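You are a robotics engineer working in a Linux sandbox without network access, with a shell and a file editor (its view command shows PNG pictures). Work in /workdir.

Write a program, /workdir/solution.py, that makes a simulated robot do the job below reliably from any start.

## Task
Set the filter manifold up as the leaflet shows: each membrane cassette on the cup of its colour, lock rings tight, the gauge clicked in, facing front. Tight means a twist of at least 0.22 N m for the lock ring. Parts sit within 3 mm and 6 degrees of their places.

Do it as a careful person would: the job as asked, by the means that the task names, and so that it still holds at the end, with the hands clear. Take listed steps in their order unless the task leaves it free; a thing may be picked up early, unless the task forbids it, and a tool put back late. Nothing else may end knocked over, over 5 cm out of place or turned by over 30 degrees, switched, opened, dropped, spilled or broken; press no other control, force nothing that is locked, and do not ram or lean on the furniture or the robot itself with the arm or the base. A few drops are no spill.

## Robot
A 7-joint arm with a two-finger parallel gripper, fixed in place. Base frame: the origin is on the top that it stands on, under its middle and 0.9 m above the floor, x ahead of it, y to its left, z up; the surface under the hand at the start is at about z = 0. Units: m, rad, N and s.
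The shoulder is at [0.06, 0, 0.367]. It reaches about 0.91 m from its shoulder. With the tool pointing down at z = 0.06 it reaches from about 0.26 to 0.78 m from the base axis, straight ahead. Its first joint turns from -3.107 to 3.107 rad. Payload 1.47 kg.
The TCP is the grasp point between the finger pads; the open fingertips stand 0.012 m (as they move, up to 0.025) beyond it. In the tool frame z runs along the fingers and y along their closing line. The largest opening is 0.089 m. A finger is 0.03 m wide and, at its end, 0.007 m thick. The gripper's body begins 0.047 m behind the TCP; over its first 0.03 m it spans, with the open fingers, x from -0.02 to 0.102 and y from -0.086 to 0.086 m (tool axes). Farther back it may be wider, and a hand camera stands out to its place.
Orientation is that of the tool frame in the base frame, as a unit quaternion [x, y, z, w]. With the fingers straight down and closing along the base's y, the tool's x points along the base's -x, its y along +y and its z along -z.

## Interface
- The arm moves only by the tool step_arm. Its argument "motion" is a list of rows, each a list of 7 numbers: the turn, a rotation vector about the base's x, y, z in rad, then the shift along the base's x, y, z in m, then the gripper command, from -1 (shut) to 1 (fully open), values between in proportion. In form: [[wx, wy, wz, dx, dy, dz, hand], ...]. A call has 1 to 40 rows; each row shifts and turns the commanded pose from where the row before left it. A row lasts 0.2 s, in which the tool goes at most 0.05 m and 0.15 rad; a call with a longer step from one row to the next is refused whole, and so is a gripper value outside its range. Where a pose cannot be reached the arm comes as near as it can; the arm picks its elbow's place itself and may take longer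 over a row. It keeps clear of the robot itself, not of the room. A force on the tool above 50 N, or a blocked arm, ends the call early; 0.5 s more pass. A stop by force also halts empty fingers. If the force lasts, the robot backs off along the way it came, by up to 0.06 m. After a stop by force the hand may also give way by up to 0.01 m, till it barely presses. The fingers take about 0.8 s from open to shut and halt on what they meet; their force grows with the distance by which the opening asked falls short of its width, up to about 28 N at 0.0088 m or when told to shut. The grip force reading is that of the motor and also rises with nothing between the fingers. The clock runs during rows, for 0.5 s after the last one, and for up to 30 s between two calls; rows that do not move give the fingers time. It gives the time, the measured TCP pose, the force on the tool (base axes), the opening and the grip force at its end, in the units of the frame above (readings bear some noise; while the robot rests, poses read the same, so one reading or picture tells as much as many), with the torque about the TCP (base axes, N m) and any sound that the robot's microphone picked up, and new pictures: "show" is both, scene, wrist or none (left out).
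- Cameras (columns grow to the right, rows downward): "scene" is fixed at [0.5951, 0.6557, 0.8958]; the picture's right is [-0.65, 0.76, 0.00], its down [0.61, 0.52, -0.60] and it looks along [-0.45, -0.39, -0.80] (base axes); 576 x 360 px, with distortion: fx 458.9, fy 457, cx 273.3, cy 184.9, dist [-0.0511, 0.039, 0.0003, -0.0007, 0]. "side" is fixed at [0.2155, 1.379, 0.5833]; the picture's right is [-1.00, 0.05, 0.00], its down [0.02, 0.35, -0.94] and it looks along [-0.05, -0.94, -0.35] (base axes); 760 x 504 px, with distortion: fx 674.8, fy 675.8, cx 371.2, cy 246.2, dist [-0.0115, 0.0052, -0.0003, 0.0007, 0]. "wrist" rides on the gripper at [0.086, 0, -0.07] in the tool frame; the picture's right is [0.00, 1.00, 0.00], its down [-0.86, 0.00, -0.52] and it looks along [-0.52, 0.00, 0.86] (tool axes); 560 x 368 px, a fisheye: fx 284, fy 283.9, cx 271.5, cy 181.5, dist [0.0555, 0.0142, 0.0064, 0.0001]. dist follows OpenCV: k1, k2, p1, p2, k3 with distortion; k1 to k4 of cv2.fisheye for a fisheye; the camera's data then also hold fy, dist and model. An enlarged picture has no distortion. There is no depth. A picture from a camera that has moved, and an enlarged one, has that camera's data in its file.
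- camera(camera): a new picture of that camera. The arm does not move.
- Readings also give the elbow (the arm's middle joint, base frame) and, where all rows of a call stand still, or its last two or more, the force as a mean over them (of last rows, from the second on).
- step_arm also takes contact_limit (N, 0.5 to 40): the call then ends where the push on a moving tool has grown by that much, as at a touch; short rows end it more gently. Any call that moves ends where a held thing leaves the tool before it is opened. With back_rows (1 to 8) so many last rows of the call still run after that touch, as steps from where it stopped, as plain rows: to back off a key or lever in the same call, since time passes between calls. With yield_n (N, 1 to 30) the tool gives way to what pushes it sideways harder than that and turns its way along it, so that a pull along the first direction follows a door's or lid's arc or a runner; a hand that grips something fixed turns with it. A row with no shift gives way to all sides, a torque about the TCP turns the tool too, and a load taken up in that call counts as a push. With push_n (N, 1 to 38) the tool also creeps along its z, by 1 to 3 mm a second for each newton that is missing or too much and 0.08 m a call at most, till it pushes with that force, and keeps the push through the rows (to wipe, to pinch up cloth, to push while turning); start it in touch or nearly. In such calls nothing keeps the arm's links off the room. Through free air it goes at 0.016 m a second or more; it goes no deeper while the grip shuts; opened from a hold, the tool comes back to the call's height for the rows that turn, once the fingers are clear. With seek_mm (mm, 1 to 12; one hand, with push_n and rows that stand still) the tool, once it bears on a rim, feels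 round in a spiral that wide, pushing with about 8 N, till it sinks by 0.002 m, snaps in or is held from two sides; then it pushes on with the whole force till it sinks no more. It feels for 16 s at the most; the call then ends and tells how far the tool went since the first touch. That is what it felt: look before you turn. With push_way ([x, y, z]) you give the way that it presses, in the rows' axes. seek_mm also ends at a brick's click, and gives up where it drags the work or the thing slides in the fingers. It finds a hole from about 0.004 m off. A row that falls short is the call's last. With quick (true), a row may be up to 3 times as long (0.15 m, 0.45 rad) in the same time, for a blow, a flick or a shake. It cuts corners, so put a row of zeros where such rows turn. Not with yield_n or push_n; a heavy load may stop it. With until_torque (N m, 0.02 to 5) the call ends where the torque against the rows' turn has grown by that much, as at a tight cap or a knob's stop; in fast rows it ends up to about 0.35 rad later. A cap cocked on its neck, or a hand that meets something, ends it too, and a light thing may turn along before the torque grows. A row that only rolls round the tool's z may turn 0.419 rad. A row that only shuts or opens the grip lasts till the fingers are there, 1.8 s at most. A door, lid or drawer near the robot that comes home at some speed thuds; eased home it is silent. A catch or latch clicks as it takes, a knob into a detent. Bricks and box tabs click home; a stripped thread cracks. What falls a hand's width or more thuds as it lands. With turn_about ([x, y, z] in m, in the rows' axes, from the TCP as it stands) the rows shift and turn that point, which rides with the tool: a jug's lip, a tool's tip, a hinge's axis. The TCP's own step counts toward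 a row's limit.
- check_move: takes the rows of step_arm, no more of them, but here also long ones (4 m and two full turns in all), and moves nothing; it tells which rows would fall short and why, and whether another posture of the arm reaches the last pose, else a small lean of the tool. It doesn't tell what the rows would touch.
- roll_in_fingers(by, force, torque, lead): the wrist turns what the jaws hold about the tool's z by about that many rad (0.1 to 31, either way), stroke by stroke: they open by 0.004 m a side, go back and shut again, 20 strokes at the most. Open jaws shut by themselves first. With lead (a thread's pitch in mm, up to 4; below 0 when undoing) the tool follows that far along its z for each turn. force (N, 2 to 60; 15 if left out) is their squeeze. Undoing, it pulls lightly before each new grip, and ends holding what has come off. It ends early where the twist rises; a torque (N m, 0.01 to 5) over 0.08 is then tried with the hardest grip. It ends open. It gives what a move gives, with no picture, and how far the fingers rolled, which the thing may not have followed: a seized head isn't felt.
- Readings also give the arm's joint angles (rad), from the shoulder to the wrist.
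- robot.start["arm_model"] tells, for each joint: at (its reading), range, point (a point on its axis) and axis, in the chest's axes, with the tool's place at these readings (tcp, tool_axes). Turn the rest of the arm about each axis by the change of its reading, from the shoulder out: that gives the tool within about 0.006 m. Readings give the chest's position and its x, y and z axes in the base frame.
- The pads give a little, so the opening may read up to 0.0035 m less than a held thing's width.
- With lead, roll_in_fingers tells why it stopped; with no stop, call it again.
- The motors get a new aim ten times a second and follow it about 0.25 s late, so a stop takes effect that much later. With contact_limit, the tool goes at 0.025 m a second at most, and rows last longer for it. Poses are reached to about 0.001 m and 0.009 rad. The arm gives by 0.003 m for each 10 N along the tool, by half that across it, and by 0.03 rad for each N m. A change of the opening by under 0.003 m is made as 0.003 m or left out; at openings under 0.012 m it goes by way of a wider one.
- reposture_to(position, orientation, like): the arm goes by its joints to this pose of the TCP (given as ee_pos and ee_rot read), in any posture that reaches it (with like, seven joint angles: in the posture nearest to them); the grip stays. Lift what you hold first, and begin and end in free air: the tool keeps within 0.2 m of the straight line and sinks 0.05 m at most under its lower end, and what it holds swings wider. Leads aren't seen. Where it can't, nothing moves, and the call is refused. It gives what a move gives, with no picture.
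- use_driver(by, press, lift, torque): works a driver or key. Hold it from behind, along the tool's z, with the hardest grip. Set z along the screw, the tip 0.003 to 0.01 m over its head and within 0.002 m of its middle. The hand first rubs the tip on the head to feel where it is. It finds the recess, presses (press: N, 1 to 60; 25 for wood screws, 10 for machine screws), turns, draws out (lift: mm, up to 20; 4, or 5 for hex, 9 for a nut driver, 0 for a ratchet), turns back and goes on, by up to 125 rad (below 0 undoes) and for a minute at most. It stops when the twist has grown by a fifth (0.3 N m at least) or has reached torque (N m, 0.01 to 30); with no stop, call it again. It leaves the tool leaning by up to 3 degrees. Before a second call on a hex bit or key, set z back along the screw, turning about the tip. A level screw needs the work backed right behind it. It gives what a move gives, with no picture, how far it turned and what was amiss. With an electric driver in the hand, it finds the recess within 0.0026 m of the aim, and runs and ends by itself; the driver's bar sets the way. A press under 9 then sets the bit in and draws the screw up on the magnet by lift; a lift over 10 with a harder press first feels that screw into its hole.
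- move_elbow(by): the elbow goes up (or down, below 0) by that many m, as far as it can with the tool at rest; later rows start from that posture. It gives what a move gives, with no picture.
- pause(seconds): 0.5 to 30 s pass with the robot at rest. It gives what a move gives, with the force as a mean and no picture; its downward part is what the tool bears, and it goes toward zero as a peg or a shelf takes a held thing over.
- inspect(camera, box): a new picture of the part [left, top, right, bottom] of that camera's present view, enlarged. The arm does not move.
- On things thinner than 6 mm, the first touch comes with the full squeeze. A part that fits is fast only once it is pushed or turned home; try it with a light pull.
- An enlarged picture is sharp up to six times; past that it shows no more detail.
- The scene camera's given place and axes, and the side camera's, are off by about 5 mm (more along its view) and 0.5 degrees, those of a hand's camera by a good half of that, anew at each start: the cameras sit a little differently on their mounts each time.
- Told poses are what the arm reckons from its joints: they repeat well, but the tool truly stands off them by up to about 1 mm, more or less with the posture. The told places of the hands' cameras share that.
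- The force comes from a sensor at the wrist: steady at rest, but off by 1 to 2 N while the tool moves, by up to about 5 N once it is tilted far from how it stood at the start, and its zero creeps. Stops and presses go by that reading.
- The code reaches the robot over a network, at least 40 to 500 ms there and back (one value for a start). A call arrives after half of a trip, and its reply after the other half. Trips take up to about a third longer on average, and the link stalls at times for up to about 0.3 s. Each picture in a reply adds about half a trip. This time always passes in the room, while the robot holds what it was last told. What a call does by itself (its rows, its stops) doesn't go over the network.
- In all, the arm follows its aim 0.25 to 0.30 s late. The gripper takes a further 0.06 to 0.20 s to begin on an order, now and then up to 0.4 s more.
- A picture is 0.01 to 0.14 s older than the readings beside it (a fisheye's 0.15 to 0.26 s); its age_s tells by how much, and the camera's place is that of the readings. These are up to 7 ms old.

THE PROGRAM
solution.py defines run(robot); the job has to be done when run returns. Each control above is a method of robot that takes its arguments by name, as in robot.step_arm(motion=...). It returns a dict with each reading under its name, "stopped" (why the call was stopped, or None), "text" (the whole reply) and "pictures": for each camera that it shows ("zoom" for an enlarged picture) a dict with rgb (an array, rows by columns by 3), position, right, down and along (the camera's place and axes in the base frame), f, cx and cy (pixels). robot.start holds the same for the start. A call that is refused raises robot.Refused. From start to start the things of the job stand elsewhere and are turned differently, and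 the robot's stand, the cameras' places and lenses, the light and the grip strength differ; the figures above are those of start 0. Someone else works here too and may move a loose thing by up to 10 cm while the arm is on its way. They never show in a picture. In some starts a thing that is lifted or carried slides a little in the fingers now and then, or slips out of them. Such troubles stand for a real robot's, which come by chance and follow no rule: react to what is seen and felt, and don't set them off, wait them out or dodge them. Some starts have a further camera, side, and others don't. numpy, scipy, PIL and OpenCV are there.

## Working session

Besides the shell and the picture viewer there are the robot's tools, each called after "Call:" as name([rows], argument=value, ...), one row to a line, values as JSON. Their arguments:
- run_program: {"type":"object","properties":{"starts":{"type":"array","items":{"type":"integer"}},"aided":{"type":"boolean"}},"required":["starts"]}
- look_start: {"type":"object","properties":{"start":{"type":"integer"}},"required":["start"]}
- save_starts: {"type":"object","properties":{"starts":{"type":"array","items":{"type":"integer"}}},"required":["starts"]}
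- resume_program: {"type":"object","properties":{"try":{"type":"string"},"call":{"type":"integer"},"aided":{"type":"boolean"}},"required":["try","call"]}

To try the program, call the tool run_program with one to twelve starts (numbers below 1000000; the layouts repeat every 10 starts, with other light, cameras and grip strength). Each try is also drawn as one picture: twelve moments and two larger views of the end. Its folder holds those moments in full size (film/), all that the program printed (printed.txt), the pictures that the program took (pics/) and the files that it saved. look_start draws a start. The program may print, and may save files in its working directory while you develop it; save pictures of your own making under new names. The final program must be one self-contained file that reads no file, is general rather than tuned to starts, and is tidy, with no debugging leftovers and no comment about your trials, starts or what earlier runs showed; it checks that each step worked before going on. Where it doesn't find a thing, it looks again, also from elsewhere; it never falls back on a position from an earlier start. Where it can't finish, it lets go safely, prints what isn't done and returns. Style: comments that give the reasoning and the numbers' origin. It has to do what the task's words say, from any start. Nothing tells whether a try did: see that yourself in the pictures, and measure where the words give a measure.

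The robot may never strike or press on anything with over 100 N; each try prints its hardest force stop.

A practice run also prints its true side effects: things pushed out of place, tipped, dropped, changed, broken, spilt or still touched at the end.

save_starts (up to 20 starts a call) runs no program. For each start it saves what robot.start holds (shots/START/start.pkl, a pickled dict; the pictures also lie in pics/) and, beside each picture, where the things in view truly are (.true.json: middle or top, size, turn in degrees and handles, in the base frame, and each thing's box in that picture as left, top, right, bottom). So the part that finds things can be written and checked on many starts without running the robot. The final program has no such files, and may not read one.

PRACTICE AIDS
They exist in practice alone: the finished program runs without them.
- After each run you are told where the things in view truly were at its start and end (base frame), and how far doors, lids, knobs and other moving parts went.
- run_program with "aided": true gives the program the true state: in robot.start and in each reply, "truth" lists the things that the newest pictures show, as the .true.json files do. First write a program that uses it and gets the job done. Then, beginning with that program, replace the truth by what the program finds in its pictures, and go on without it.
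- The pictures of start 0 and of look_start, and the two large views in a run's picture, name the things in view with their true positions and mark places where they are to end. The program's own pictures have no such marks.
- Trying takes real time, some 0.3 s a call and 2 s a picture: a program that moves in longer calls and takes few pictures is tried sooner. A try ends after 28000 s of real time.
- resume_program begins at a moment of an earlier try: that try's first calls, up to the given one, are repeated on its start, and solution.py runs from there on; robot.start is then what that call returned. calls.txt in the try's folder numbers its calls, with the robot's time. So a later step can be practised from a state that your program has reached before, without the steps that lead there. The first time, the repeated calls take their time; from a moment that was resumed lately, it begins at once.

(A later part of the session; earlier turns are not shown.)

```bash
cd /workdir; cat src/k_job.py; cat dev/wrap.py
```

```text
# ---------------------------------------------------------------------------------------------
# Picking, putting and tightening.
# ---------------------------------------------------------------------------------------------
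TOUCH = 7.0  # N; the force reading wanders by 2 N while the tool moves
TIGHT = 0.36  # N m; well over the 0.22 asked for, as readings scatter, and under the 0.5 that the pads pass on
PATIENCE = 10  # troubles in a row


@dataclass(eq=False)
class Held:
    part: Part
    hold: Hold
    grasp: np.ndarray


class Job:
    def __init__(self, robot):
        self.bench = Bench()
        self.arm = Arm(robot)
        self.eye = Eye(self.arm, self.bench)
        self.scout = Scout(self.arm, self.eye, self.bench)
        self.planner = Planner(self.arm, self.eye, self.bench)
        self.held = None
        self.way_out = []  # tool poses that lead from where the hand works back into free air

    def travel(self, joints, tool):
        """Go to the hover posture for a tool pose."""
        balls = hand_balls(self.arm.opening)
        if self.held:
            balls = np.r_[balls, as_balls(carry(np.linalg.inv(self.held.grasp), self.held.part.kind.corners))]
        arrived = self.arm.travel(joints, balls, self.bench.solids(), CLEAR_HEIGHT)
        if not arrived:
            self.planner.refused.append(tool)
        return arrived

    def go_in(self, tools, step=4 * MM):
        """From the hover down to the last pose, feeling for contact; returns how far short it stopped."""
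        self.way_out = [tools[-2], tools[0]]
        if self.arm.move(tools[-2], step=5 * MM, contact_limit=TOUCH):
            self.arm.move(tools[-1], step=step, contact_limit=TOUCH)
        return self.arm.tool[2, 3] - tools[-1][2, 3]

    def go_out(self):
        while self.way_out:
            if self.arm.tool[2, 3] < self.way_out[0][2, 3] - MM:
                feeling = dict(contact_limit=20) if self.held and len(self.way_out) > 1 else {}
                if not self.arm.move(self.way_out[0], step=8 * MM, **feeling) and feeling:
                    self.ease()
                    self.let_go()
                    raise Failed("the part is caught")
            del self.way_out[0]

    def ease(self):
        """Take the load off the arm, which would spring by 3 mm for each 10 N when the fingers open."""
        self.arm.move(shifted(self.arm.aim, (self.arm.tool - self.arm.aim)[2, 3] * UP))

    def squeeze(self, hold):
        self.arm.grip(hold.width * MM - SQUEEZE)
        if abs(self.arm.width - hold.width * MM) > 4 * MM:  # the pads give by up to 3.5 mm
            self.arm.grip(hold.width * MM + 2 * FINGER_GAP)
            raise Failed("the fingers did not close on the part")

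    def let_go(self):
        hold, self.held, self.arm.holding = self.held.hold, None, None
        self.arm.grip(hold.width * MM + 2 * RELEASE_GAP)

    def measure_part(self, part):
        """Measure a loose part from the hover; returns the change of its pose, or None if it isn't there."""
        view = self.eye.close(part.middle, part.kind.size + 0.012)
        others = self.bench.shapes(part.middle, part.frame)
        frame, quality = locate([view], part.kind, part.frame, 9, others, np.radians([0, -8, 8]))
        if quality < 0.65 * part.kind.clarity:
            return None
        change, part.frame = frame @ np.linalg.inv(part.frame), frame
        return change

    def measure_grasp(self):
        kind, grasp = self.held.part.kind, self.held.grasp
        view = self.eye.close(carry(self.arm.tool @ np.linalg.inv(grasp), [kind.middle])[0], kind.size + 0.02)
        frame, quality = locate_held(view, kind, view.tool @ np.linalg.inv(grasp))
        if quality > 0.5 * kind.clarity:
            self.held.grasp = np.linalg.inv(frame) @ view.tool

    def measure_seat(self, seat):
        """Measure a seat from the posture in which the arm will serve it, so that the arm's own error cancels."""
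        view = self.eye.close(seat.middle, seat.size + 0.008)
        others = self.bench.shapes(seat.middle, seat.frame)
        if self.held:
            others.append((self.held.part.kind.shape, view.tool @ np.linalg.inv(self.held.grasp)))
        frame, quality = locate_seat(view, seat, seat.shape, others)
        if quality > SEAT_CLARITY:
            seat.frame = frame
        return quality > SEAT_CLARITY

    def pick(self, part, goal):
        """Take a part in a grasp that also serves at the goal; False if there is no such grasp."""
        for _ in range(8):
            plan = self.planner.transfer(part, part_stop(part), goal)
            if not plan:
                return False
            hold, grasp, leg = plan
            self.arm.grip(hold.width * MM + 2 * FINGER_GAP)
            if not self.travel(leg.joints, leg.tools[-1]):
                continue
            change = self.measure_part(part)
            if change is None:
                self.planner.refused.append(leg.tools[-1])
                self.bench.loose.remove(part)
                raise Failed("the part is not seen where it was")
            tools = change @ leg.tools
            if np.abs(tools - leg.tools)[-1, :3, 3].max() > 3 * MM:
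                continue
            if not self.arm.reaches(tools[2:]):
                self.planner.refused.append(leg.tools[-1])
                continue
            self.bench.loose.remove(part)
            if self.go_in(tools) > 2 * MM:
                self.planner.refused.append(leg.tools[-1])
                raise Failed("the fingers met something on the way to the part")
            self.squeeze(hold)
            self.held, self.arm.holding = Held(part, hold, grasp), self.arm.width
            self.go_out()
            self.measure_grasp()
            return True
        raise Failed("the part could not be reached")

    def bring(self, stop):
        """Carry the held part over a stop; returns the way in and the part's pose there, or None if there is no way."""
        for _ in range(8):
            leg = self.planner.leg(self.held.part, self.held.hold, self.held.grasp, stop)
            if not leg:
                break
            if not self.travel(leg.joints, leg.tools[-1]):
                continue
            self.measure_grasp()
            frame = leg.frame
            if stop.seat:
                if not self.measure_seat(stop.seat):
                    self.planner.refused.append(leg.tools[-1])
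                    raise Failed("the seat is not seen where it was")
                frame = pose(frame[:3, :3], stop.seat.place_of(self.held.part.kind.release)[:3, 3])
            tools = way_in(frame @ self.held.grasp, stop.rise)
            if np.abs((tools - leg.tools)[-1] * [1, 1, 1, 20]).max() > 0.07:  # 4 degrees or 3.5 mm: plan anew
                continue
            if self.arm.reaches(tools[2:]):
                return tools, frame
            self.planner.refused.append(leg.tools[-1])
        return None

    def park(self, stops):
        """Put the held part down at the first of some stops that takes it."""
        for stop in stops:
            way = self.bring(stop)
            if way and self.go_in(way[0]) < 4 * MM:
                self.bench.add(Part(self.held.part.kind, way[1], self.held.part.shade))
                self.let_go()
                return self.go_out()
            self.go_out()
        raise Failed("no place was found to put the part down")

    def fetch(self, kind, seat):
        """Get a part for this seat into the hand, putting it down and taking it anew if no one grasp will do.

        The outermost go first, which makes room for those beside the stand.
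        """
        goal = seat_stop(kind, seat)
        for _ in range(4):
            parts = [p for p in self.bench.loose if p.kind is kind and (kind is not CASSETTE or p.shade == seat.name)]
            if not parts:
                raise Failed("the part has not been found")
            parts.sort(key=lambda part: (part.frame[2, 3] < 0.04, -np.linalg.norm(part.middle - SHOULDER)))
            if any(self.pick(part, goal) for part in parts):
                return
            ways = ((part, stop) for part in parts for stop in self.planner.parkings(part))
            stop = next((stop for part, stop in ways if self.pick(part, stop)), None)
            if not stop:
                break
            self.park([stop, *self.planner.parkings(self.held.part)])
        raise Failed("no grasp was found that brings the part to its seat")

    def insert(self, seat):
        """Lower the held part onto its seat and let go."""
        kind = self.held.part.kind
        for _ in range(3):
            way = self.bring(seat_stop(kind, seat))
            if not way:
                raise Failed("the part can't be brought to its seat as it is held")
            tools, self.arm.heard = way[0], ""
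            tools[-1, 2, 3] -= 1.2 * MM  # to be sure of reaching the seat despite the errors in height
            if self.go_in(tools, 3 * MM) > 1.7 * MM:  # it may stand on a chamfer, which guides it under a firmer push
                self.arm.move(shifted(tools[-1], -2 * MM * UP), step=2 * MM, contact_limit=2 * TOUCH)
            if self.arm.tool[2, 3] - tools[-1, 2, 3] < 4.2 * MM:
                if kind is GAUGE:
                    seat.fast = self.press(tools[-1], 24)
                self.ease()
                self.let_go()
                return self.go_out()
            self.go_out()
        raise Failed("the part would not go onto its seat")

    def press(self, tool, force):
        """Push the gauge on till it is heard to click.  That takes up to 20 N, under which the arm gives by 6 mm."""
        if "snap" not in self.arm.heard:
            self.arm.move(shifted(tool, -force * 0.4 * MM * UP), step=1.5 * MM, contact_limit=force)
        return "snap" in self.arm.heard

    def reach_over(self, seat, tips, width, lengths):
        """Hover over a seat for an upright stroke (see Planner.stroke); returns its way in and its angle."""
        self.arm.grip(width * MM + 2 * FINGER_GAP)
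        for _ in range(8):
            plan = self.planner.stroke(seat, tips, width, lengths)
            if not plan:
                break
            (start, angle, joints), before = plan, seat.frame
            sweep = start @ pose(turn(2, np.linspace(0, angle, 4)))
            if self.travel(joints, start) and self.arm.reaches(sweep) and self.measure_seat(seat):
                start = shifted(start, (seat.frame - before)[:3, 3])
                return [shifted(start, height * UP) for height in (HOVER, 0.02, 0)], angle
            self.planner.refused.append(start)
        raise Failed("the hand found no way down onto the seat")

    def press_home(self, seat):
        """Push on the gauge's top with shut fingers, for when it slid between the pads instead of clicking in."""
        tools, _ = self.reach_over(seat, GAUGE.seat + 2 * GAUGE.middle[2] / MM, 0, [0])
        self.arm.grip(0)
        self.arm.heard = ""
        self.go_in(tools)
        heard = self.press(tools[-1], 32)
        self.go_out()
        gauge = self.scout.look_on(seat, seat.stack.pop(), in_view=True)
        # It stands 1.4 mm higher before it clicks, so a silent one counts only if it is seen to be down.
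        seat.fast = GAUGE in seat.stack and (heard or (gauge.frame - seat.fitted(GAUGE))[2, 3] < 0.7 * MM)

    def tighten(self, seat):
        """Screw a lock ring down and nip it up.

        The pads take what will be its top 7 mm, which keeps the palm 2 mm above the funnel.
        """
        hold = RING.holds[0]
        tools, angle = self.reach_over(seat, RING.seat + 24, hold.width, [12, 9, 6, 4, 2])
        if self.go_in(tools) > 2 * MM:
            raise Failed("the fingers met something on the way to the ring")
        try:
            twist = self.screw(tools[-1], angle)
        finally:
            self.arm.grip(hold.width * MM + 2 * RELEASE_GAP)
            self.way_out = [shifted(self.arm.aim, HOVER * UP)]
        self.go_out()
        ring = self.scout.look_on(seat, seat.stack.pop(), in_view=True)
        seat.fast = RING in seat.stack and twist > 0.27 and (ring.frame - seat.place_of(RING.seat))[2, 3] < 2 * MM

    def screw(self, start, angle):
        """Turn a ring clockwise in strokes; returns the greatest twist that it was felt to bear.

        The thread takes 19 rad at 0.03 N m; then the twist rises by 0.8 N m a rad.  So the ring is run down
        till the twist rises, and then turned in steps that add 0.06 N m each.  The reading chatters, so three
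        of them are averaged.  If it no longer rises, the pads are slipping.
        """
        def turned():
            return (0.3 - rotation_vector(self.arm.aim[:3, :3] @ start[:3, :3].T)[2]) % (2 * np.pi) - 0.3

        def turn_to(goal, **limits):  # by way of the middle, so that the way round is never in doubt
            return self.arm.move(*start @ pose(turn(2, [(turned() + goal) / 2, goal])), **limits)

        hold, twists, greatest = RING.holds[0], None, 0.0
        for _ in range(int(28 / angle) + 2):
            self.arm.rest()
            zero = self.arm.state["ft_torque"][2]
            self.squeeze(hold)
            while turned() < angle - 0.08:
                if twists is None:
                    twists = None if turn_to(angle, step_angle=0.11, until_torque=0.15) else [0.0, 0.0]
                    continue
                self.arm.move(start @ pose(turn(2, turned() + 0.08)))
                twists.append(self.arm.state["ft_torque"][2] - zero)
                greatest = max(greatest, np.mean(twists[-3:]))
                if greatest > TIGHT or len(twists) > 25:
                    return greatest
                if len(twists) > 8 and np.mean(twists[-5:]) < 0.1:  # it was only a rough spot
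                    twists = None
            self.arm.grip(hold.width * MM + 2 * RELEASE_GAP)
            turn_to(0, step_angle=0.4)
        return greatest

    def fit(self, kind, seat):
        """Do one step of the leaflet, or what is left of it."""
        if kind not in seat.stack:
            self.fetch(kind, seat)
            self.insert(seat)
            self.scout.look_on(seat, kind, in_view=True)
            if kind not in seat.stack:
                seat.fast = False
                raise Failed("the part does not sit right")
        if kind in (RING, GAUGE) and not seat.fast:
            (self.tighten if kind is RING else self.press_home)(seat)
            if not seat.fast:
                raise Failed("the part is not fast")

    def regain(self, place, kind, seat):
        """After a trouble at a place in some step: get clear, free the hand and find out how things stand."""
        self.go_out()
        if self.held:
            self.park(self.planner.parkings(self.held.part))
        if self.bench.missing(kind) and kind not in seat.stack and np.linalg.norm((place - seat.middle)[:2]) < 0.06:
            self.scout.look_on(seat, kind)
        self.scout.audit(place)
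        self.scout.search(place)

    def work(self):
        """Take the leaflet's steps in their order, each time the first that isn't done."""
        self.scout.survey()
        troubles, place = 0, None
        while self.bench.steps_left():
            kind, seat = self.bench.steps_left()[0]
            try:
                if place is not None:
                    self.regain(place, kind, seat)
                    place = None
                else:
                    self.fit(kind, seat)
                    troubles, self.planner.refused = 0, []
            except Failed as trouble:
                print(f"{kind.name} ({seat.name}): {trouble}")
                troubles += 1
                if place is None or isinstance(trouble, Slipped):
                    place = self.arm.tool[:3, 3]
                if isinstance(trouble, Slipped):
                    self.let_go()
                if troubles > PATIENCE:
                    raise Failed("too many troubles in a row") from trouble

    def leave(self):
        """Get the hand clear.  A part that is still in it is lowered till it touches something, and let go."""
        if self.held:
            here = self.arm.aim
            self.arm.holding = None
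            self.arm.move(shifted(here, -here[2, 3] * UP), step=4 * MM, contact_limit=TOUCH)
            self.let_go()
            self.way_out = self.way_out or [here]
        self.go_out()
        raised = shifted(self.arm.aim, 0.05 * UP)
        if self.arm.reaches([raised]):
            self.arm.move(raised, contact_limit=2 * TOUCH)


def run(robot):
    job = Job(robot)
    try:
        job.work()
    except (Failed, robot.Refused) as trouble:
        left = ", ".join(f"{kind.name} ({seat.name})" for kind, seat in job.bench.steps_left())
        print(f"Stopped: {trouble}.  Not done: {left or 'the whole job'}.")
    else:
        print("The manifold is set up.")
    job.leave()


# ======== development wrapper ========
import pickle, sys, time, traceback, os
np.set_printoptions(precision=1, suppress=True, linewidth=200)
_LOG = open('log.txt', 'w'); _G = dict(n=0, truth={}, pics=0, last=[], job=None, t=0)
def log(*a): print(f"[{_G['n']} {_G['t']:.0f}s]", *a, file=_LOG, flush=True)
def _moved(T):
    """Logs things that are found at a new place (or tilt) while they aren't near the hand."""
    job = _G['job']; tcp = job.arm.tool[:3, 3] if job else np.zeros(3)
    for t in T:
        c = np.array(t['centre']); seen = _G['truth'].setdefault(t['name'], [])
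        if job and job.held and np.linalg.norm(c - tcp) < .07 and t['name'].endswith(job.held.part.kind.name): continue
        if not any(np.linalg.norm(c - o) < .003 for o in seen):
            if _G['n'] > 60: log('   TRUTH', t['name'], c * 1000, 'tilt', t.get('tilt'), 'yaw', t.get('yaw'))
            seen.append(c)
class _Proxy:
    def __init__(s, r): s._r = r; s.start = r.start; s.Refused = r.Refused
    def __getattr__(s, name):
        f = getattr(s._r, name)
        def call(**k):
            _G['n'] += 1
            if time.process_time() > _G.get('cpu', 1200) or _G['n'] > _G.get('calls', 1800): raise RuntimeError('practice limit')
            try: r = f(**k)
            except s.Refused as e: log('REFUSED', name, str(e)[:150]); raise
            _G['t'] = r.get('time_s', _G['t'])
            if r.get('truth'): _G['last'] = r['truth']; _moved(r['truth'])
            if 'tq' in _G and name == 'step_arm': _G['tq'].append(f"{np.sum(k['motion'], 0)[2]:.2f}:{r['ft_torque'][2]:.2f}" + ('!' if r['stopped'] else ''))
            if r.get('stopped') or r.get('heard'): log('  ', name, 'stop:', str(r.get('stopped'))[:60], 'heard', r.get('heard'), 'F', r.get('wrist_force'), 'z', r.get('ee_pos', [0]*3)[2])
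            return r
        return call
def _true(frame, shape):
    kind = next((k for k in ORDER if k.shape is shape), None)
    if not kind: return ''
    mid = carry(frame, [kind.middle])[0]
    T = [t for t in _G['last'] if t['name'].endswith(kind.name)]
    if not T: return kind.name
    t = min(T, key=lambda t: np.linalg.norm(mid - t['centre']))
    return f"{kind.name} err {(mid - t['centre']) * 1000} truetilt {t.get('tilt')}"
_dev = Eye.developed
def _developed(s, picture):
    v = _dev(s, picture); _G['pics'] += 1; v.no = _G['pics']
    who = [f.name for f in traceback.extract_stack()[:-1]][-3:]
    p = dict(picture, position=v.told[:3, 3], w=s.arm.width, mount=s.mount.copy(), truth=_G['last'], who=who, call=_G['n'], tool=s.arm.tool)
    p['rgb'] = cv2.imencode('.png', picture['rgb'])[1]
    pickle.dump(p, open(f'v{v.no:03d}.pkl', 'wb'))
    return v
Eye.developed = _developed
_refine = refine
_FITS = []
def refine(views, shape, frame, spread, others=()):
    f, q = _refine(views, shape, frame, spread, others)
    who = [x.name for x in traceback.extract_stack()[:-1]][-2:]
    _FITS.append(dict(views=[getattr(v, 'no', 0) for v in views], who=who, start=frame, frame=f, q=q, kind=next((k.name for k in ORDER if k.shape is shape), len(shape))))
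    if who[-1] not in ('calibrate', 'locate_held') and who[0] not in ('locate_held', 'locate_askew', 'locate_fallen') and who[0] != '<listcomp>' and who[-1] != '<listcomp>':
        log('   fit', '/'.join(who), [getattr(v, 'no', 0) for v in views], f'q {q:.2f} at', f[:3, 3] * 1000, f'tilt {np.degrees(angle_between(f[:3, 2], UP)):.1f}', _true(f, shape))
    return f, q
def _logged(name):
    f = globals()[name]
    def g(views, kind, *a):
        t = time.process_time(); r = f(views, kind, *a); V = views if isinstance(views, list) else [views]
        extra = f'moved {(r[0] - a[0])[:3, 3] * 1000}' if name == 'locate_held' else f'at {r[0][:3, 3] * 1000}'
        log('  ', name, [getattr(v, 'no', 0) for v in V], f'q {r[1]:.2f}', extra, f'tilt {np.degrees(angle_between(r[0][:3, 2], UP)):.1f}', _true(r[0], kind.shape), f'({time.process_time() - t:.0f}s)'); return r
    globals()[name] = g
for _n in ('locate_held', 'locate_fallen', 'locate_askew'): _logged(_n)
def _trace(cls, name, show=lambda s, a, r: ''):
    f = getattr(cls, name)
    def g(s, *a, **k):
        t = time.process_time(); r = f(s, *a, **k)
        log(name, show(s, a, r), f'({time.process_time() - t:.0f}s)'); return r
    setattr(cls, name, g)
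_trace(Eye, 'calibrate', lambda s, a, r: f'{len(a[0])} mount {s.mount[:3, 3] * 1000} {rotation_vector(s.mount[:3, :3]) * 1000} places {(r * 1000).round(1).tolist()}')
_trace(Scout, 'sweep', lambda s, a, r: len(r))
_trace(Scout, 'circle', lambda s, a, r: f'{a[0] * 1000} views {[v.no for v in r]}')
_trace(Scout, 'candidates', lambda s, a, r: f'{a[1].name} spots {len(a[2])} {[(carry(f, [a[1].middle])[0] * 1000).round().tolist() + [round(np.degrees(angle_between(f[:3, 2], UP)))] for f in r]}')
_trace(Scout, 'take_stock', lambda s, a, r: f'missing {[s.bench.missing(k) for k in ORDER]} leaflets {len(s.bench.leaflets)}')
def _part(r): return f'{r.kind.name} {r.shade} mid {r.middle * 1000} tilt {np.degrees(angle_between(r.frame[:3, 2], UP)):.1f} {_true(r.frame, r.kind.shape)}' if r else None
_trace(Scout, 'confirm', lambda s, a, r: _part(r))
_trace(Scout, 'look_on', lambda s, a, r: f'{a[0].name} {a[1].name} sits {a[1] in a[0].stack} {_part(r)} local {(np.linalg.inv(a[0].frame) @ r.frame)[:3, 3] * 1000 if r else 0}')
_trace(Planner, 'transfer', lambda s, a, r: f'{a[0].kind.name} ' + (f'lean {np.degrees(angle_between(-r[1][:3, 2], UP)):.0f} width {r[0].width} cost {r[2].cost:.1f}' if r else 'NONE') + (' seat' if a[2].seat else f' park {a[2].frames[0, :3, 3] * 1000}'))
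_trace(Planner, 'stroke', lambda s, a, r: f'{np.degrees(r[1]):.0f}' if r else 'NONE')
_trace(Job, 'go_in', lambda s, a, r: f"short {r * 1000:.1f} F {s.arm.state['wrist_force']} miss {(s.arm.tool - a[0][-1])[:2, 3] * 1000}")
_trace(Job, 'squeeze', lambda s, a, r: f"w {s.arm.width} F {s.arm.state['wrist_force']}")
_trace(Job, 'press', lambda s, a, r: f"{r} sunk {(a[0] - s.arm.tool)[2, 3] * 1000:.1f} F {s.arm.state['wrist_force']}")
_trace(Job, 'travel', lambda s, a, r: f"{r} dev {np.abs(s.arm.joints - a[0]).max():.2f}")
_screw = Job.screw
def _screw2(s, start, angle):
    _G['tq'] = []
    try: r = _screw(s, start, angle); return r
    finally: log('screw', locals().get('r'), ' '.join(_G.pop('tq')))
Job.screw = _screw2
_print = print
def print(*a, **k):
    if k.get('file') is None: log('PRINT', *a)
    _print(*a, **k)
_run = run
def run(robot):
    _G['job'] = None
    try: (globals().get('experiment') or _run)(_Proxy(robot))
    except Exception: log(traceback.format_exc()); _print(traceback.format_exc()[-200:])
    finally: pickle.dump(_FITS, open('fits.pkl', 'wb')); log('cpu', time.process_time())
def _state(job):
    b = job.bench
    return dict(call=_G['n'], mount=job.eye.mount, drifts=job.eye.drifts[-20:], leaflets=[(s.frame, s.half, s.margin) for s in b.leaflets],
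                seats=[(s.name, s.frame, [k.name for k in s.stack], s.fast) for s in b.seats], loose=[(p.kind.name, p.frame, p.shade) for p in b.loose],
                places=b.places, holes=b.holes, bare=b.bare, clutter=np.float16(job.scout.background), joints=job.arm.joints, opening=job.arm.opening,
                held=job.held and (job.held.part.kind.name, job.held.part.frame, job.held.part.shade, job.held.part.kind.holds.index(job.held.hold), job.held.grasp),
                lens={k: v for k, v in job.eye.lens.items() if k != 'rgb'}, refused=job.planner.refused, way_out=job.way_out, aim=job.arm.aim)
def _load(job, S):
    b, K = job.bench, {k.name: k for k in ORDER}
    job.eye.mount[:] = S['mount']; job.eye.drifts = list(S['drifts']); b.leaflets[:] = [Solid(*s) for s in S['leaflets']]
    b.seats = [Seat(n, f, [K[k] for k in st], fast) for n, f, st, fast in S['seats']]; b.loose = [Part(K[k], f, s) for k, f, s in S['loose']]
    b.places, b.holes, b.bare, job.scout.background = list(S['places']), list(S['holes']), S['bare'], np.float64(S['clutter'])
    job.way_out = list(S['way_out']); job.arm.aim = S['aim']; job.arm.opening = S['opening']; b.update()
    if S['held']:
        k, f, s, h, g = S['held']; job.held = Held(Part(K[k], f, s), K[k].holds[h], g); job.arm.holding = job.arm.width
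_fit = Job.fit
def _fit2(s, kind, seat):
    _G['job'] = s; log('=== fit', kind.name, seat.name); pickle.dump(_state(s), open(f"s{_G['n']:04d}.pkl", 'wb')); return _fit(s, kind, seat)
Job.fit = _fit2
_regain = Job.regain
def _regain2(s, place, kind, seat):
    log('=== regain', place * 1000); pickle.dump(dict(_state(s), place=place), open(f"r{_G['n']:04d}.pkl", 'wb')); return _regain(s, place, kind, seat)
Job.regain = _regain2
_travel = Job.travel
def _travel2(s, joints, tool):
    r = _travel(s, joints, tool)
    if not r: pickle.dump(dict(_state(s), goal=joints), open(f"noway{_G['n']:04d}.pkl", 'wb'))
    return r
Job.travel = _travel2
def _resume(robot, path):
    """Carry on from a saved state (with resume_program at that state's call)."""
    S = pickle.load(open(path, 'rb'))
    def survey(scout):
        job = _G['job']; _load(job, S)
        if 'place' in S: job.regain(S['place'], *job.bench.steps_left()[0])
    Scout.survey = survey; _run(robot)
_init = Job.__init__
def _init2(s, robot): _init(s, robot); _G['job'] = s
Job.__init__ = _init2
```

```bash
cd /workdir; cat dev/env.py dev/sub.py dev/build.sh dev/ov.py dev/truemount.py; ls runs | tail -20; ls dev
```

```text
import pickle,glob,json,sys,time
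sys.path.insert(0,'/workdir/dev'); from mont import mont; import L
exec(''.join(open(f).read() for f in sorted(glob.glob('/workdir/src/[a-y]_*.py'))))
np.set_printoptions(precision=4,suppress=True,linewidth=200)
def zview(f,mount):
    c=pickle.load(open(f,'rb')); return View(c,c['w'],mount)
def overlay(v,items,k=1,spacing=1.5*MM,others=()):
    im=cv2.resize(v.rgb[...,::-1].copy(),None,fx=k,fy=k,interpolation=cv2.INTER_CUBIC)
    for shape,frame in items:
        P,n,s=v.outline(shape,frame,spacing,others)
        for u in v.project(P): cv2.circle(im,tuple(int(round(a*8)) for a in (u+.5)*k-.5),8,(0,255,0),-1,cv2.LINE_AA,3)
    return im

def survey(n,mount=None): return [View(p,p['width'],pose() if mount is None else mount) for p in pickle.load(open(L.SURV[n],'rb'))]
def pic(run,no,mount=None):
    d=glob.glob(f'/workdir/runs/{run}*')[0]; p=pickle.load(open(f'{d}/v{no:03d}.pkl','rb')); p['rgb']=cv2.imdecode(p['rgb'],-1)
    v=View(p,p['w'],p['mount'] if mount is None else mount); v.p=p; v.no=no; return v
def fits(run): return pickle.load(open(glob.glob(f'/workdir/runs/{run}*')[0]+'/fits.pkl','rb'))
def show(ims,cols=4,size=380):
    cv2.imwrite('/workdir/dev/v.png',mont([cv2.resize(i,None,fx=size/max(i.shape),fy=size/max(i.shape),interpolation=cv2.INTER_AREA) for i in ims],cols))
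KINDS={k.name:k for k in ORDER}
_w=open('/workdir/dev/wrap.py').read(); exec(_w[_w.index('def _load'):_w.index('_fit = Job.fit')])
class _FakeRobot:
    class Refused(Exception): pass
def job_from(f):
    S=pickle.load(open(glob.glob('/workdir/runs/'+f)[0],'rb')); r=_FakeRobot(); t=link_frames(S['joints'])[-1]
    r.start={'ee_pos':t[:3,3],'ee_rot':Rotation.from_matrix(t[:3,:3]).as_quat(),'joint angles':S['joints'],'grip_width':S['opening']}
    r.camera=lambda camera:{'pictures':{'wrist':dict(S['lens'],rgb=np.zeros((368,560,3),np.uint8))}}
    j=Job(r); _load(j,S); return j,S
def sub(f,a,b,n=1):
    import glob
    f=glob.glob(f'/workdir/src/{f}_*.py')[0] if len(f)==1 else f
    s=open(f).read(); assert a in s,(f,a); open(f,'w').write(s.replace(a,b) if n==0 else s.replace(a,b,n))
#!/bin/bash
# build.sh [dev] : concatenates the sources; with "dev" the logging wrapper is appended
cd /workdir; cat src/[a-y]_*.py > solution.py
if [ "$1" = dev ]; then cat dev/wrap.py >> solution.py; shift; for f in "$@"; do cat $f >> solution.py; done; fi
python -m pyflakes solution.py 2>/dev/null; python -c "import ast;ast.parse(open('/workdir/solution.py').read())"
"""ov.py RUN no [no...] : overlays of the last fit in each view"""
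exec(open('/workdir/dev/env.py').read())
run=sys.argv[1]; F=fits(run); ims=[]
for no in map(int,sys.argv[2:]):
    v=pic(run,no); fs=[f for f in F if no in f['views']]; items=[]; t=''
    if fs:
        f=fs[-1]; t=f"{f['q']:.2f}"
        items=[(KINDS[f['kind']].shape if f['kind'] in KINDS else CUP_SHAPE,f['frame'])]
    im=overlay(v,items,spacing=4*MM); cv2.putText(im,f'{no} {t}',(5,30),0,1,(0,0,255),2); ims.append(im)
show(ims,4,400)
exec(open('/workdir/dev/env.py').read())
np.set_printoptions(precision=1,suppress=True)
def truemount(run,verbose=False):
    F=fits(run); rows=[]; seen=set()
    for f in F:
        if len(f['views'])==1 and f['kind'] in ('support','cassette','lock ring') and f['q']>.68 and f['views'][0] not in seen:
            v=pic(run,f['views'][0]); seen.add(v.no); k=KINDS[f['kind']]
            fr,q=refine([v],k.shape,f['frame'],freedom(3,3,.01))
            mid=carry(fr,[k.middle])[0]; T=[t for t in v.p['truth'] if t['name'].endswith(k.name)]
            if not T or q<.68: continue
            t=min(T,key=lambda t:np.linalg.norm(mid-t['centre']))
            if np.linalg.norm(mid-t['centre'])<.008: rows.append((v,carry(np.linalg.inv(v.frame),[mid])[0],np.array(t['centre']),f['who'][0],k.name))
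    def miss(x,raw=False):
        m=nudged(pose(),x[:6]*1e-3); g=nudged(pose(),np.r_[x[6:9],0,0,x[9]]*1e-3); out=[]
        for v,l,t,_,_ in rows:
            d=carry(np.linalg.inv(g@v.told@m),[t])[0]-l; out.append(d*1000 if raw else (d-.6*(d@unit(l))*unit(l))*1000)
        return np.array(out) if raw else np.r_[np.ravel(out),x*.05]
    r=least_squares(miss,np.zeros(10),loss='soft_l1'); m=rows[0][0].mount
    print(run,len(rows),'true mount',r.x[:6],'frame',r.x[6:],'rms',miss(r.x,True).std(0),'used',m[:3,3]*1000,rotation_vector(m[:3,:3])*1000)
    if verbose:
        for (v,l,t,w,k),d in zip(rows,miss(r.x,True)): print(v.no,w,k,l*1000,t*1000,d)
    return nudged(pose(),r.x[:6]*1e-3)
if __name__=='__main__':
    for run in sys.argv[1:]: truemount(run)
028_start9
029_start2
030_start20
030_start21
030_start22
030_start23
030_start24
030_start25
030_start26
030_start27
030_start28
030_start29
031_start24
032_start24
033_start22
033_start24
033_start25
033_start28
034_start30
034_start36
F3.pkl
L.py
build.sh
cal.py
cal2.py
env.py
exp.sh
fit1.py
fit2.py
he3.npy
he3b.npy
held.py
k0.py
lib0.py
lib1.py
m_scene.png
m_side.png
m_wrist.png
meas.py
mont.py
ov.py
plan.py
r.py
rims.py
sub.py
sv.py
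t.py
t2.py
truemount.py
truths.py
v.png
v.py
v1.png
v2.png
wrap.py
```

```bash
cd /workdir; ls runs/034_start30 | head -30; ls runs/034_start30 | wc -l; cut -c1-230 runs/034_start30/log.txt | head -120
```

```text
calls.txt
film
film.png
fits.pkl
log.txt
pics
printed.txt
r0345.pkl
r0531.pkl
r0653.pkl
r0695.pkl
r0770.pkl
r0910.pkl
s0216.pkl
s0250.pkl
s0280.pkl
s0309.pkl
s0336.pkl
s0366.pkl
s0395.pkl
s0423.pkl
s0452.pkl
s0481.pkl
s0511.pkl
s0552.pkl
s0631.pkl
s0674.pkl
s0726.pkl
s0752.pkl
s0789.pkl
286
[56 62s] sweep 14 (2s)
[76 111s]    TRUTH notebook [820. 100. 617.] tilt 0 yaw 175.0
[83 116s] calibrate 12 mount [-0.7 -1.6  3.6] [ 0.6  8.4 -8.9] places [[259.8, 161.8, -0.2], [259.0, 71.5, -0.0], [258.2, -19.3, 0.1], [258.2, -72.1, 0.3]] (0s)
[83 116s] calibrate 12 mount [-0.9 -1.4  4. ] [  1.4   9.4 -10.2] places [[259.7, 161.7, -0.2], [259.1, 71.5, -0.1], [258.5, -19.1, 0.1], [258.7, -71.6, 0.4]] (0s)
[83 116s] candidates cassette spots 356 [[163.0, 290.0, 6.0, 0], [84.0, 444.0, 6.0, 0], [310.0, 696.0, 6.0, 0], [707.0, -544.0, 6.0, 0], [577.0, -556.0, 6.0, 0]] (9s)
[84 138s]    TRUTH lock nut [310. 680.  11.] tilt 0 yaw -90.0
[87 141s]    fit confirm/locate [28] q 0.98 at [161.1 292.6   0. ] tilt 0.2 cassette err [-1.9  0.6 -0.5] truetilt 0
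[87 141s] confirm cassette red mid [161.1 292.6   5.5] tilt 0.2 cassette err [-1.9  0.6 -0.5] truetilt 0 (0s)
[90 145s]    fit confirm/locate [29] q 0.94 at [ 85.7 449.8   0.1] tilt 0.1 cassette err [-2.3  0.8 -0.4] truetilt 0
[90 145s] confirm cassette yellow mid [ 85.7 449.8   5.6] tilt 0.1 cassette err [-2.3  0.8 -0.4] truetilt 0 (0s)
[90 145s] confirm None (0s)
[90 145s] confirm None (0s)
[90 145s] confirm None (0s)
[90 145s] candidates lock ring spots 356 [[232.0, -272.0, 16.0, 0], [226.0, -144.0, 16.0, 0], [324.0, -181.0, 16.0, 0], [96.0, -258.0, 16.0, 0], [72.0, -327.0, 16.0, 0], [136.0, -146.0, 16.0, 0]] (11s)
[96 167s]    fit confirm/locate [30] q 0.91 at [ 233.6 -270.1    0.3] tilt 0.3 lock ring err [ 0.6 -0.1 -0.2] truetilt 0
[96 167s] confirm lock ring grey mid [ 233.6 -270.1   15.8] tilt 0.3 lock ring err [ 0.6 -0.1 -0.2] truetilt 0 (1s)
[99 171s]    fit confirm/locate [31] q 0.93 at [ 225.9 -141.1    0.3] tilt 0.2 lock ring err [-1.  -0.  -0.2] truetilt 0
[99 171s] confirm lock ring grey mid [ 226.  -141.    15.8] tilt 0.2 lock ring err [-1.  -0.  -0.2] truetilt 0 (1s)
[102 174s]    fit confirm/locate [32] q 0.93 at [ 325.7 -178.7    0.2] tilt 0.2 lock ring err [-0.3  0.3 -0.3] truetilt 0
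[102 174s] confirm lock ring grey mid [ 325.7 -178.7   15.7] tilt 0.2 lock ring err [-0.3  0.3 -0.3] truetilt 0 (1s)
[102 174s] candidates support spots 356 [[96.0, -264.0, 23.0, 0], [116.0, -206.0, 23.0, 0], [132.0, -149.0, 23.0, 0], [193.0, 666.0, 23.0, 0], [242.0, 842.0, 23.0, 0], [226.0, 846.0, 23.0, 0]] (10s)
[105 188s]    fit confirm/locate [33] q 0.93 at [  97.6 -260.7    6.1] tilt 0.1 support err [-0.4 -0.7  0.1] truetilt 0
[105 188s] confirm support light mid [  97.6 -260.7   23.1] tilt 0.1 support err [-0.4 -0.7  0.1] truetilt 0 (1s)
[108 191s]    fit confirm/locate [34] q 0.92 at [ 115.2 -203.1    6. ] tilt 0.1 support err [ 0.2 -0.   0. ] truetilt 0
[108 191s] confirm support light mid [ 115.2 -203.    23. ] tilt 0.1 support err [ 0.2 -0.   0. ] truetilt 0 (1s)
[111 194s]    fit confirm/locate [35] q 0.92 at [ 133.6 -145.8    6. ] tilt 0.1 support err [ 0.6  0.2 -0. ] truetilt 0
[111 194s] confirm support light mid [ 133.6 -145.8   23. ] tilt 0.1 support err [ 0.6  0.2 -0. ] truetilt 0 (0s)
[111 194s] candidates gauge spots 356 [[80.0, -322.0, 40.0, 0], [76.0, -346.0, 40.0, 0], [157.0, -135.0, 40.0, 0]] (1s)
[114 199s]    fit confirm/locate [36] q 0.52 at [  80.9 -317.5    8. ] tilt 0.4 gauge err [ 0.7  0.6 -0.5] truetilt 0
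[117 203s]    fit confirm/locate [36, 37] q 0.45 at [  80.5 -318.3    8.5] tilt 0.3 gauge err [ 0.4 -0.3  0. ] truetilt 0
[117 203s] confirm gauge dark mid [  80.4 -318.3   40. ] tilt 0.3 gauge err [ 0.4 -0.3  0. ] truetilt 0 (1s)
[117 203s] candidates funnel spots 356 [[161.0, 476.0, 38.0, 0], [688.0, -470.0, 38.0, 0], [230.0, 318.0, 38.0, 0], [290.0, 316.0, 38.0, 0], [116.0, 263.0, 38.0, 0], [210.0, 792.0, 38.0, 0]] (10s)
[124 226s]    fit confirm/locate [38] q 0.28 at [157.4 480.7  -0. ] tilt 0.2 funnel err [-6.6 -5.4 -0.5] truetilt 0
[127 230s]    fit confirm/locate [38, 39] q 0.22 at [159.9 482.9   0. ] tilt 0.2 funnel err [-4.3 -3.  -0.5] truetilt 0
[127 230s] confirm None (1s)
[127 230s] confirm None (0s)
[130 234s]    fit confirm/locate [40] q 0.62 at [231.9 322.   -0.2] tilt 0.4 funnel err [-0.9  0.9 -0.7] truetilt 0
[130 234s] confirm funnel light mid [232.1 321.9  37.3] tilt 0.4 funnel err [-0.9  0.9 -0.7] truetilt 0 (1s)
[133 237s]    fit confirm/locate [41] q 0.70 at [293.5 319.2   0. ] tilt 0.0 funnel err [-1.5  1.2 -0.5] truetilt 0
[133 237s] confirm funnel light mid [293.5 319.2  37.5] tilt 0.0 funnel err [-1.5  1.2 -0.5] truetilt 0 (1s)
[136 241s]    fit confirm/locate [42] q 0.07 at [115.2 269.4  -0.1] tilt 0.2 funnel err [-117.8  -51.4   -0.6] truetilt 0
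[139 246s]    fit confirm/locate [42, 43] q 0.05 at [115.4 268.   -0.3] tilt 0.4 funnel err [-117.4  -52.9   -0.8] truetilt 0
[139 246s] confirm None (2s)
[139 246s] confirm None (0s)
[139 246s] take_stock missing [0, 1, 1, 0, 0] leaflets 1 (52s)
[162 280s]    TRUTH pen pot [860. 350. 659.] tilt 0 yaw 90.0
[193 318s] sweep 13 (7s)
[193 318s] candidates cassette spots 374 [[114.0, 267.0, 6.0, 0]] (12s)
[199 343s]    fit confirm/locate [57] q 0.92 at [111.7 269.2   0. ] tilt 0.1 cassette err [-1.3  0.2 -0.5] truetilt 0
[199 343s] confirm cassette blue mid [111.7 269.2   5.5] tilt 0.1 cassette err [-1.3  0.2 -0.5] truetilt 0 (1s)
[199 343s] candidates funnel spots 374 [[-147.0, -154.0, 38.0, 0], [159.0, 480.0, 38.0, 0], [686.0, -470.0, 38.0, 0], [855.0, -218.0, 38.0, 0]] (10s)
[205 363s]    fit confirm/locate [58] q 0.07 at [-149.7 -158.7    0.1] tilt 0.3 funnel err [-382.9 -479.5   -0.4] truetilt 0
[208 368s]    fit confirm/locate [58, 59] q 0.05 at [-147.2 -148.3   -0. ] tilt 0.2 funnel err [-380.3 -469.2   -0.5] truetilt 0
[208 368s] confirm None (2s)
[216 383s]    fit confirm/locate [60] q 0.69 at [161.3 486.6   0.1] tilt 0.0 funnel err [-2.7  0.6 -0.4] truetilt 0
[216 383s] confirm funnel light mid [161.3 486.6  37.6] tilt 0.0 funnel err [-2.7  0.6 -0.4] truetilt 0 (1s)
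[216 383s] take_stock missing [0, 0, 0, 0, 0] leaflets 1 (26s)
[216 383s] === fit support blue
[216 383s] transfer support lean 0 width 32 cost 0.6 seat (2s)
[222 404s] travel True dev 0.02 (0s)
[224 404s]    fit measure_part/locate [61] q 0.87 at [  99.6 -261.2    6.2] tilt 0.2 support err [ 1.6 -1.2  0.2] truetilt 0
[227 409s] go_in short 0.3 F [-0.1, -0.1, 0.0] miss [-0.3 -0.5] (0s)
[228 410s] squeeze w 0.0316 F [0.0, -0.3, 0.2] (0s)
[232 415s]    locate_held [62] q 0.73 moved [2.1 0.7 0.2] tilt 0.5 support err [ 2.3 -1.2  0.8] truetilt 0 (1s)
[236 425s]    TRUTH filter support [261. 161. 130.] tilt 1 yaw 87.0
[237 426s] travel True dev 0.02 (0s)
[239 427s]    locate_held [63] q 0.70 moved [-0.1 -0.4 -2.1] tilt 0.6 support err [-1.4  0.7  0.5] truetilt 1 (1s)
[240 427s]    fit measure_seat/locate_seat [64] q 0.88 at [260.6 162.3   0.2] tilt 0.0 
[243 432s]    step_arm stop: stopped in row 10: the force on the tool changed by as much  heard None F [-0.7, -0.6, -0.6] z 0.108
[243 432s] go_in short 5.5 F [-0.7, -0.6, -0.6] miss [-0.   0.1] (0s)
[246 436s]    TRUTH filter support [262. 162.  66.] tilt 0 yaw 87.0
[250 440s]    fit look_on/locate_seated [65] q 0.82 at [260.8 162.1  49.3] tilt 0.1 support err [-1.2  0.2  0.3] truetilt 0
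[250 440s] look_on blue support sits True support light mid [260.8 162.2  66.3] tilt 0.1 support err [-1.2  0.2  0.3] truetilt 0 local [ 0.1  0.2 49.1] (0s)
[250 440s] === fit support yellow
[250 440s] transfer support lean 15 width 32 cost 0.4 seat (2s)
[254 448s] travel True dev 0.04 (0s)
[256 449s]    fit measure_part/locate [66] q 0.87 at [ 117.5 -203.3    6.3] tilt 0.2 support err [ 1.5 -0.2  0.3] truetilt 0
[259 454s] go_in short -0.1 F [0.0, -0.6, -0.4] miss [-0.3 -0.4] (0s)
[260 455s] squeeze w 0.0316 F [-0.3, -0.9, -0.4] (0s)
[264 459s]    locate_held [67] q 0.70 moved [1.6 0.6 0.6] tilt 0.4 support err [ 2.3 -0.5  0.3] truetilt 0 (1s)
[267 463s]    TRUTH filter support [ 255. -103.  129.] tilt 0 yaw -55.0
[268 465s]    TRUTH filter support [267.  72. 129.] tilt 3 yaw 1.0
[268 465s] travel True dev 0.02 (0s)
[270 466s]    locate_held [68] q 0.78 moved [-1.2 -0.3 -2.2] tilt 2.5 support err [-0.2  2.1  0.4] truetilt 3 (1s)
[271 466s]    fit measure_seat/locate_seat [69] q 0.89 at [259.3  73.5   0.3] tilt 0.0 
[274 472s] go_in short 0.2 F [-0.2, -0.5, -0.6] miss [-0.7 -0.1] (0s)
[276 474s]    TRUTH filter support [260.  72.  66.] tilt 0 yaw 2.0
[280 478s]    fit look_on/locate_seated [70] q 0.86 at [259.5  73.4  49.4] tilt 0.2 support err [-0.4  1.4  0.4] truetilt 0
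[280 478s] look_on yellow support sits True support light mid [259.6  73.4  66.4] tilt 0.2 support err [-0.4  1.4  0.4] truetilt 0 local [ 0.1  0.2 49. ] (0s)
[280 478s] === fit support red
[280 478s] transfer support lean 15 width 32 cost 1.0 seat (4s)
[283 486s] travel True dev 0.01 (0s)
[285 488s]    fit measure_part/locate [71] q 0.90 at [ 134.3 -145.6    6.3] tilt 0.1 support err [1.3 0.5 0.3] truetilt 0
[288 492s] go_in short 0.3 F [0.0, -0.5, -0.4] miss [ 0.3 -0.3] (0s)
[289 494s] squeeze w 0.032 F [-0.1, -0.3, -0.3] (0s)
[293 498s]    locate_held [72] q 0.75 moved [0.7 0.9 0.2] tilt 0.3 support err [1.5 0.2 0.9] truetilt 0 (1s)
[297 503s]    TRUTH filter support [267. -20. 132.] tilt 0 yaw -47.0
[297 503s] travel True dev 0.10 (0s)
[299 504s]    locate_held [73] q 0.71 moved [-0.1  0.1 -0. ] tilt 0.3 support err [-0.   0.6  1.1] truetilt 0 (1s)
[300 504s]    fit measure_seat/locate_seat [74] q 0.87 at [256.5 -17.1   0.4] tilt 0.0 
[303 510s] go_in short 0.7 F [-1.0, 2.8, 0.4] miss [0.7 0.2] (0s)
[305 511s]    TRUTH filter support [257. -18.  66.] tilt 0 yaw -47.0
[309 515s]    fit look_on/locate_seated [75] q 0.87 at [256.5 -17.3  49.3] tilt 0.1 support err [-0.5  0.6  0.3] truetilt 0
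[309 515s] look_on red support sits True support light mid [256.5 -17.4  66.3] tilt 0.1 support err [-0.5  0.6  0.3] truetilt 0 local [ 0.2 -0.  48.9] (0s)
[309 515s] === fit cassette blue
[309 515s] transfer cassette lean 15 width 25 cost 0.3 seat (2s)
[312 522s] travel True dev 0.22 (0s)
[314 523s]    fit measure_part/locate [76] q 0.97 at [110.4 270.1   0. ] tilt 0.0 cassette err [-2.6  1.1 -0.5] truetilt 0
[317 528s] go_in short 1.2 F [0.1, -0.6, -0.1] miss [-0.4 -0.4] (0s)
[318 529s] squeeze w 0.0248 F [0.0, -0.5, -0.1] (0s)
[322 534s]    locate_held [77] q 0.88 moved [-1.6  0.2  0.3] tilt 1.2 cassette err [-3.3  0.4  0.1] truetilt 0 (0s)
[324 538s]    TRUTH blue membrane cassette [273. 156. 147.] tilt 1 yaw -160.0
[324 538s] travel True dev 0.26 (0s)
[326 539s]    locate_held [78] q 0.89 moved [ 0.1 -0.   0.1] tilt 0.2 cassette err [-1.1  2.6  0.5] truetilt 1 (1s)
[327 539s]    fit measure_seat/locate_seat [79] q 0.61 at [262.2 163.8   0.1] tilt 0.0 
[329 544s]    TRUTH blue membrane cassette [263. 161.  99.] tilt 1 yaw -160.0
[330 545s] go_in short 1.4 F [-0.3, -0.4, -0.1] miss [ 0.1 -0.7] (0s)
[332 547s]    TRUTH blue membrane cassette [262. 162.  85.] tilt 0 yaw -165.0
[336 551s]    fit look_on/locate_seated [80] q 0.98 at [262.5 163.7  79.4] tilt 0.1 cassette err [ 0.5  1.7 -0.1] truetilt 0
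[336 551s] look_on blue cassette sits True cassette blue mid [262.5 163.7  84.9] tilt 0.1 cassette err [ 0.5  1.7 -0.1] truetilt 0 local [ 0.1  0.4 79.3] (0s)
```

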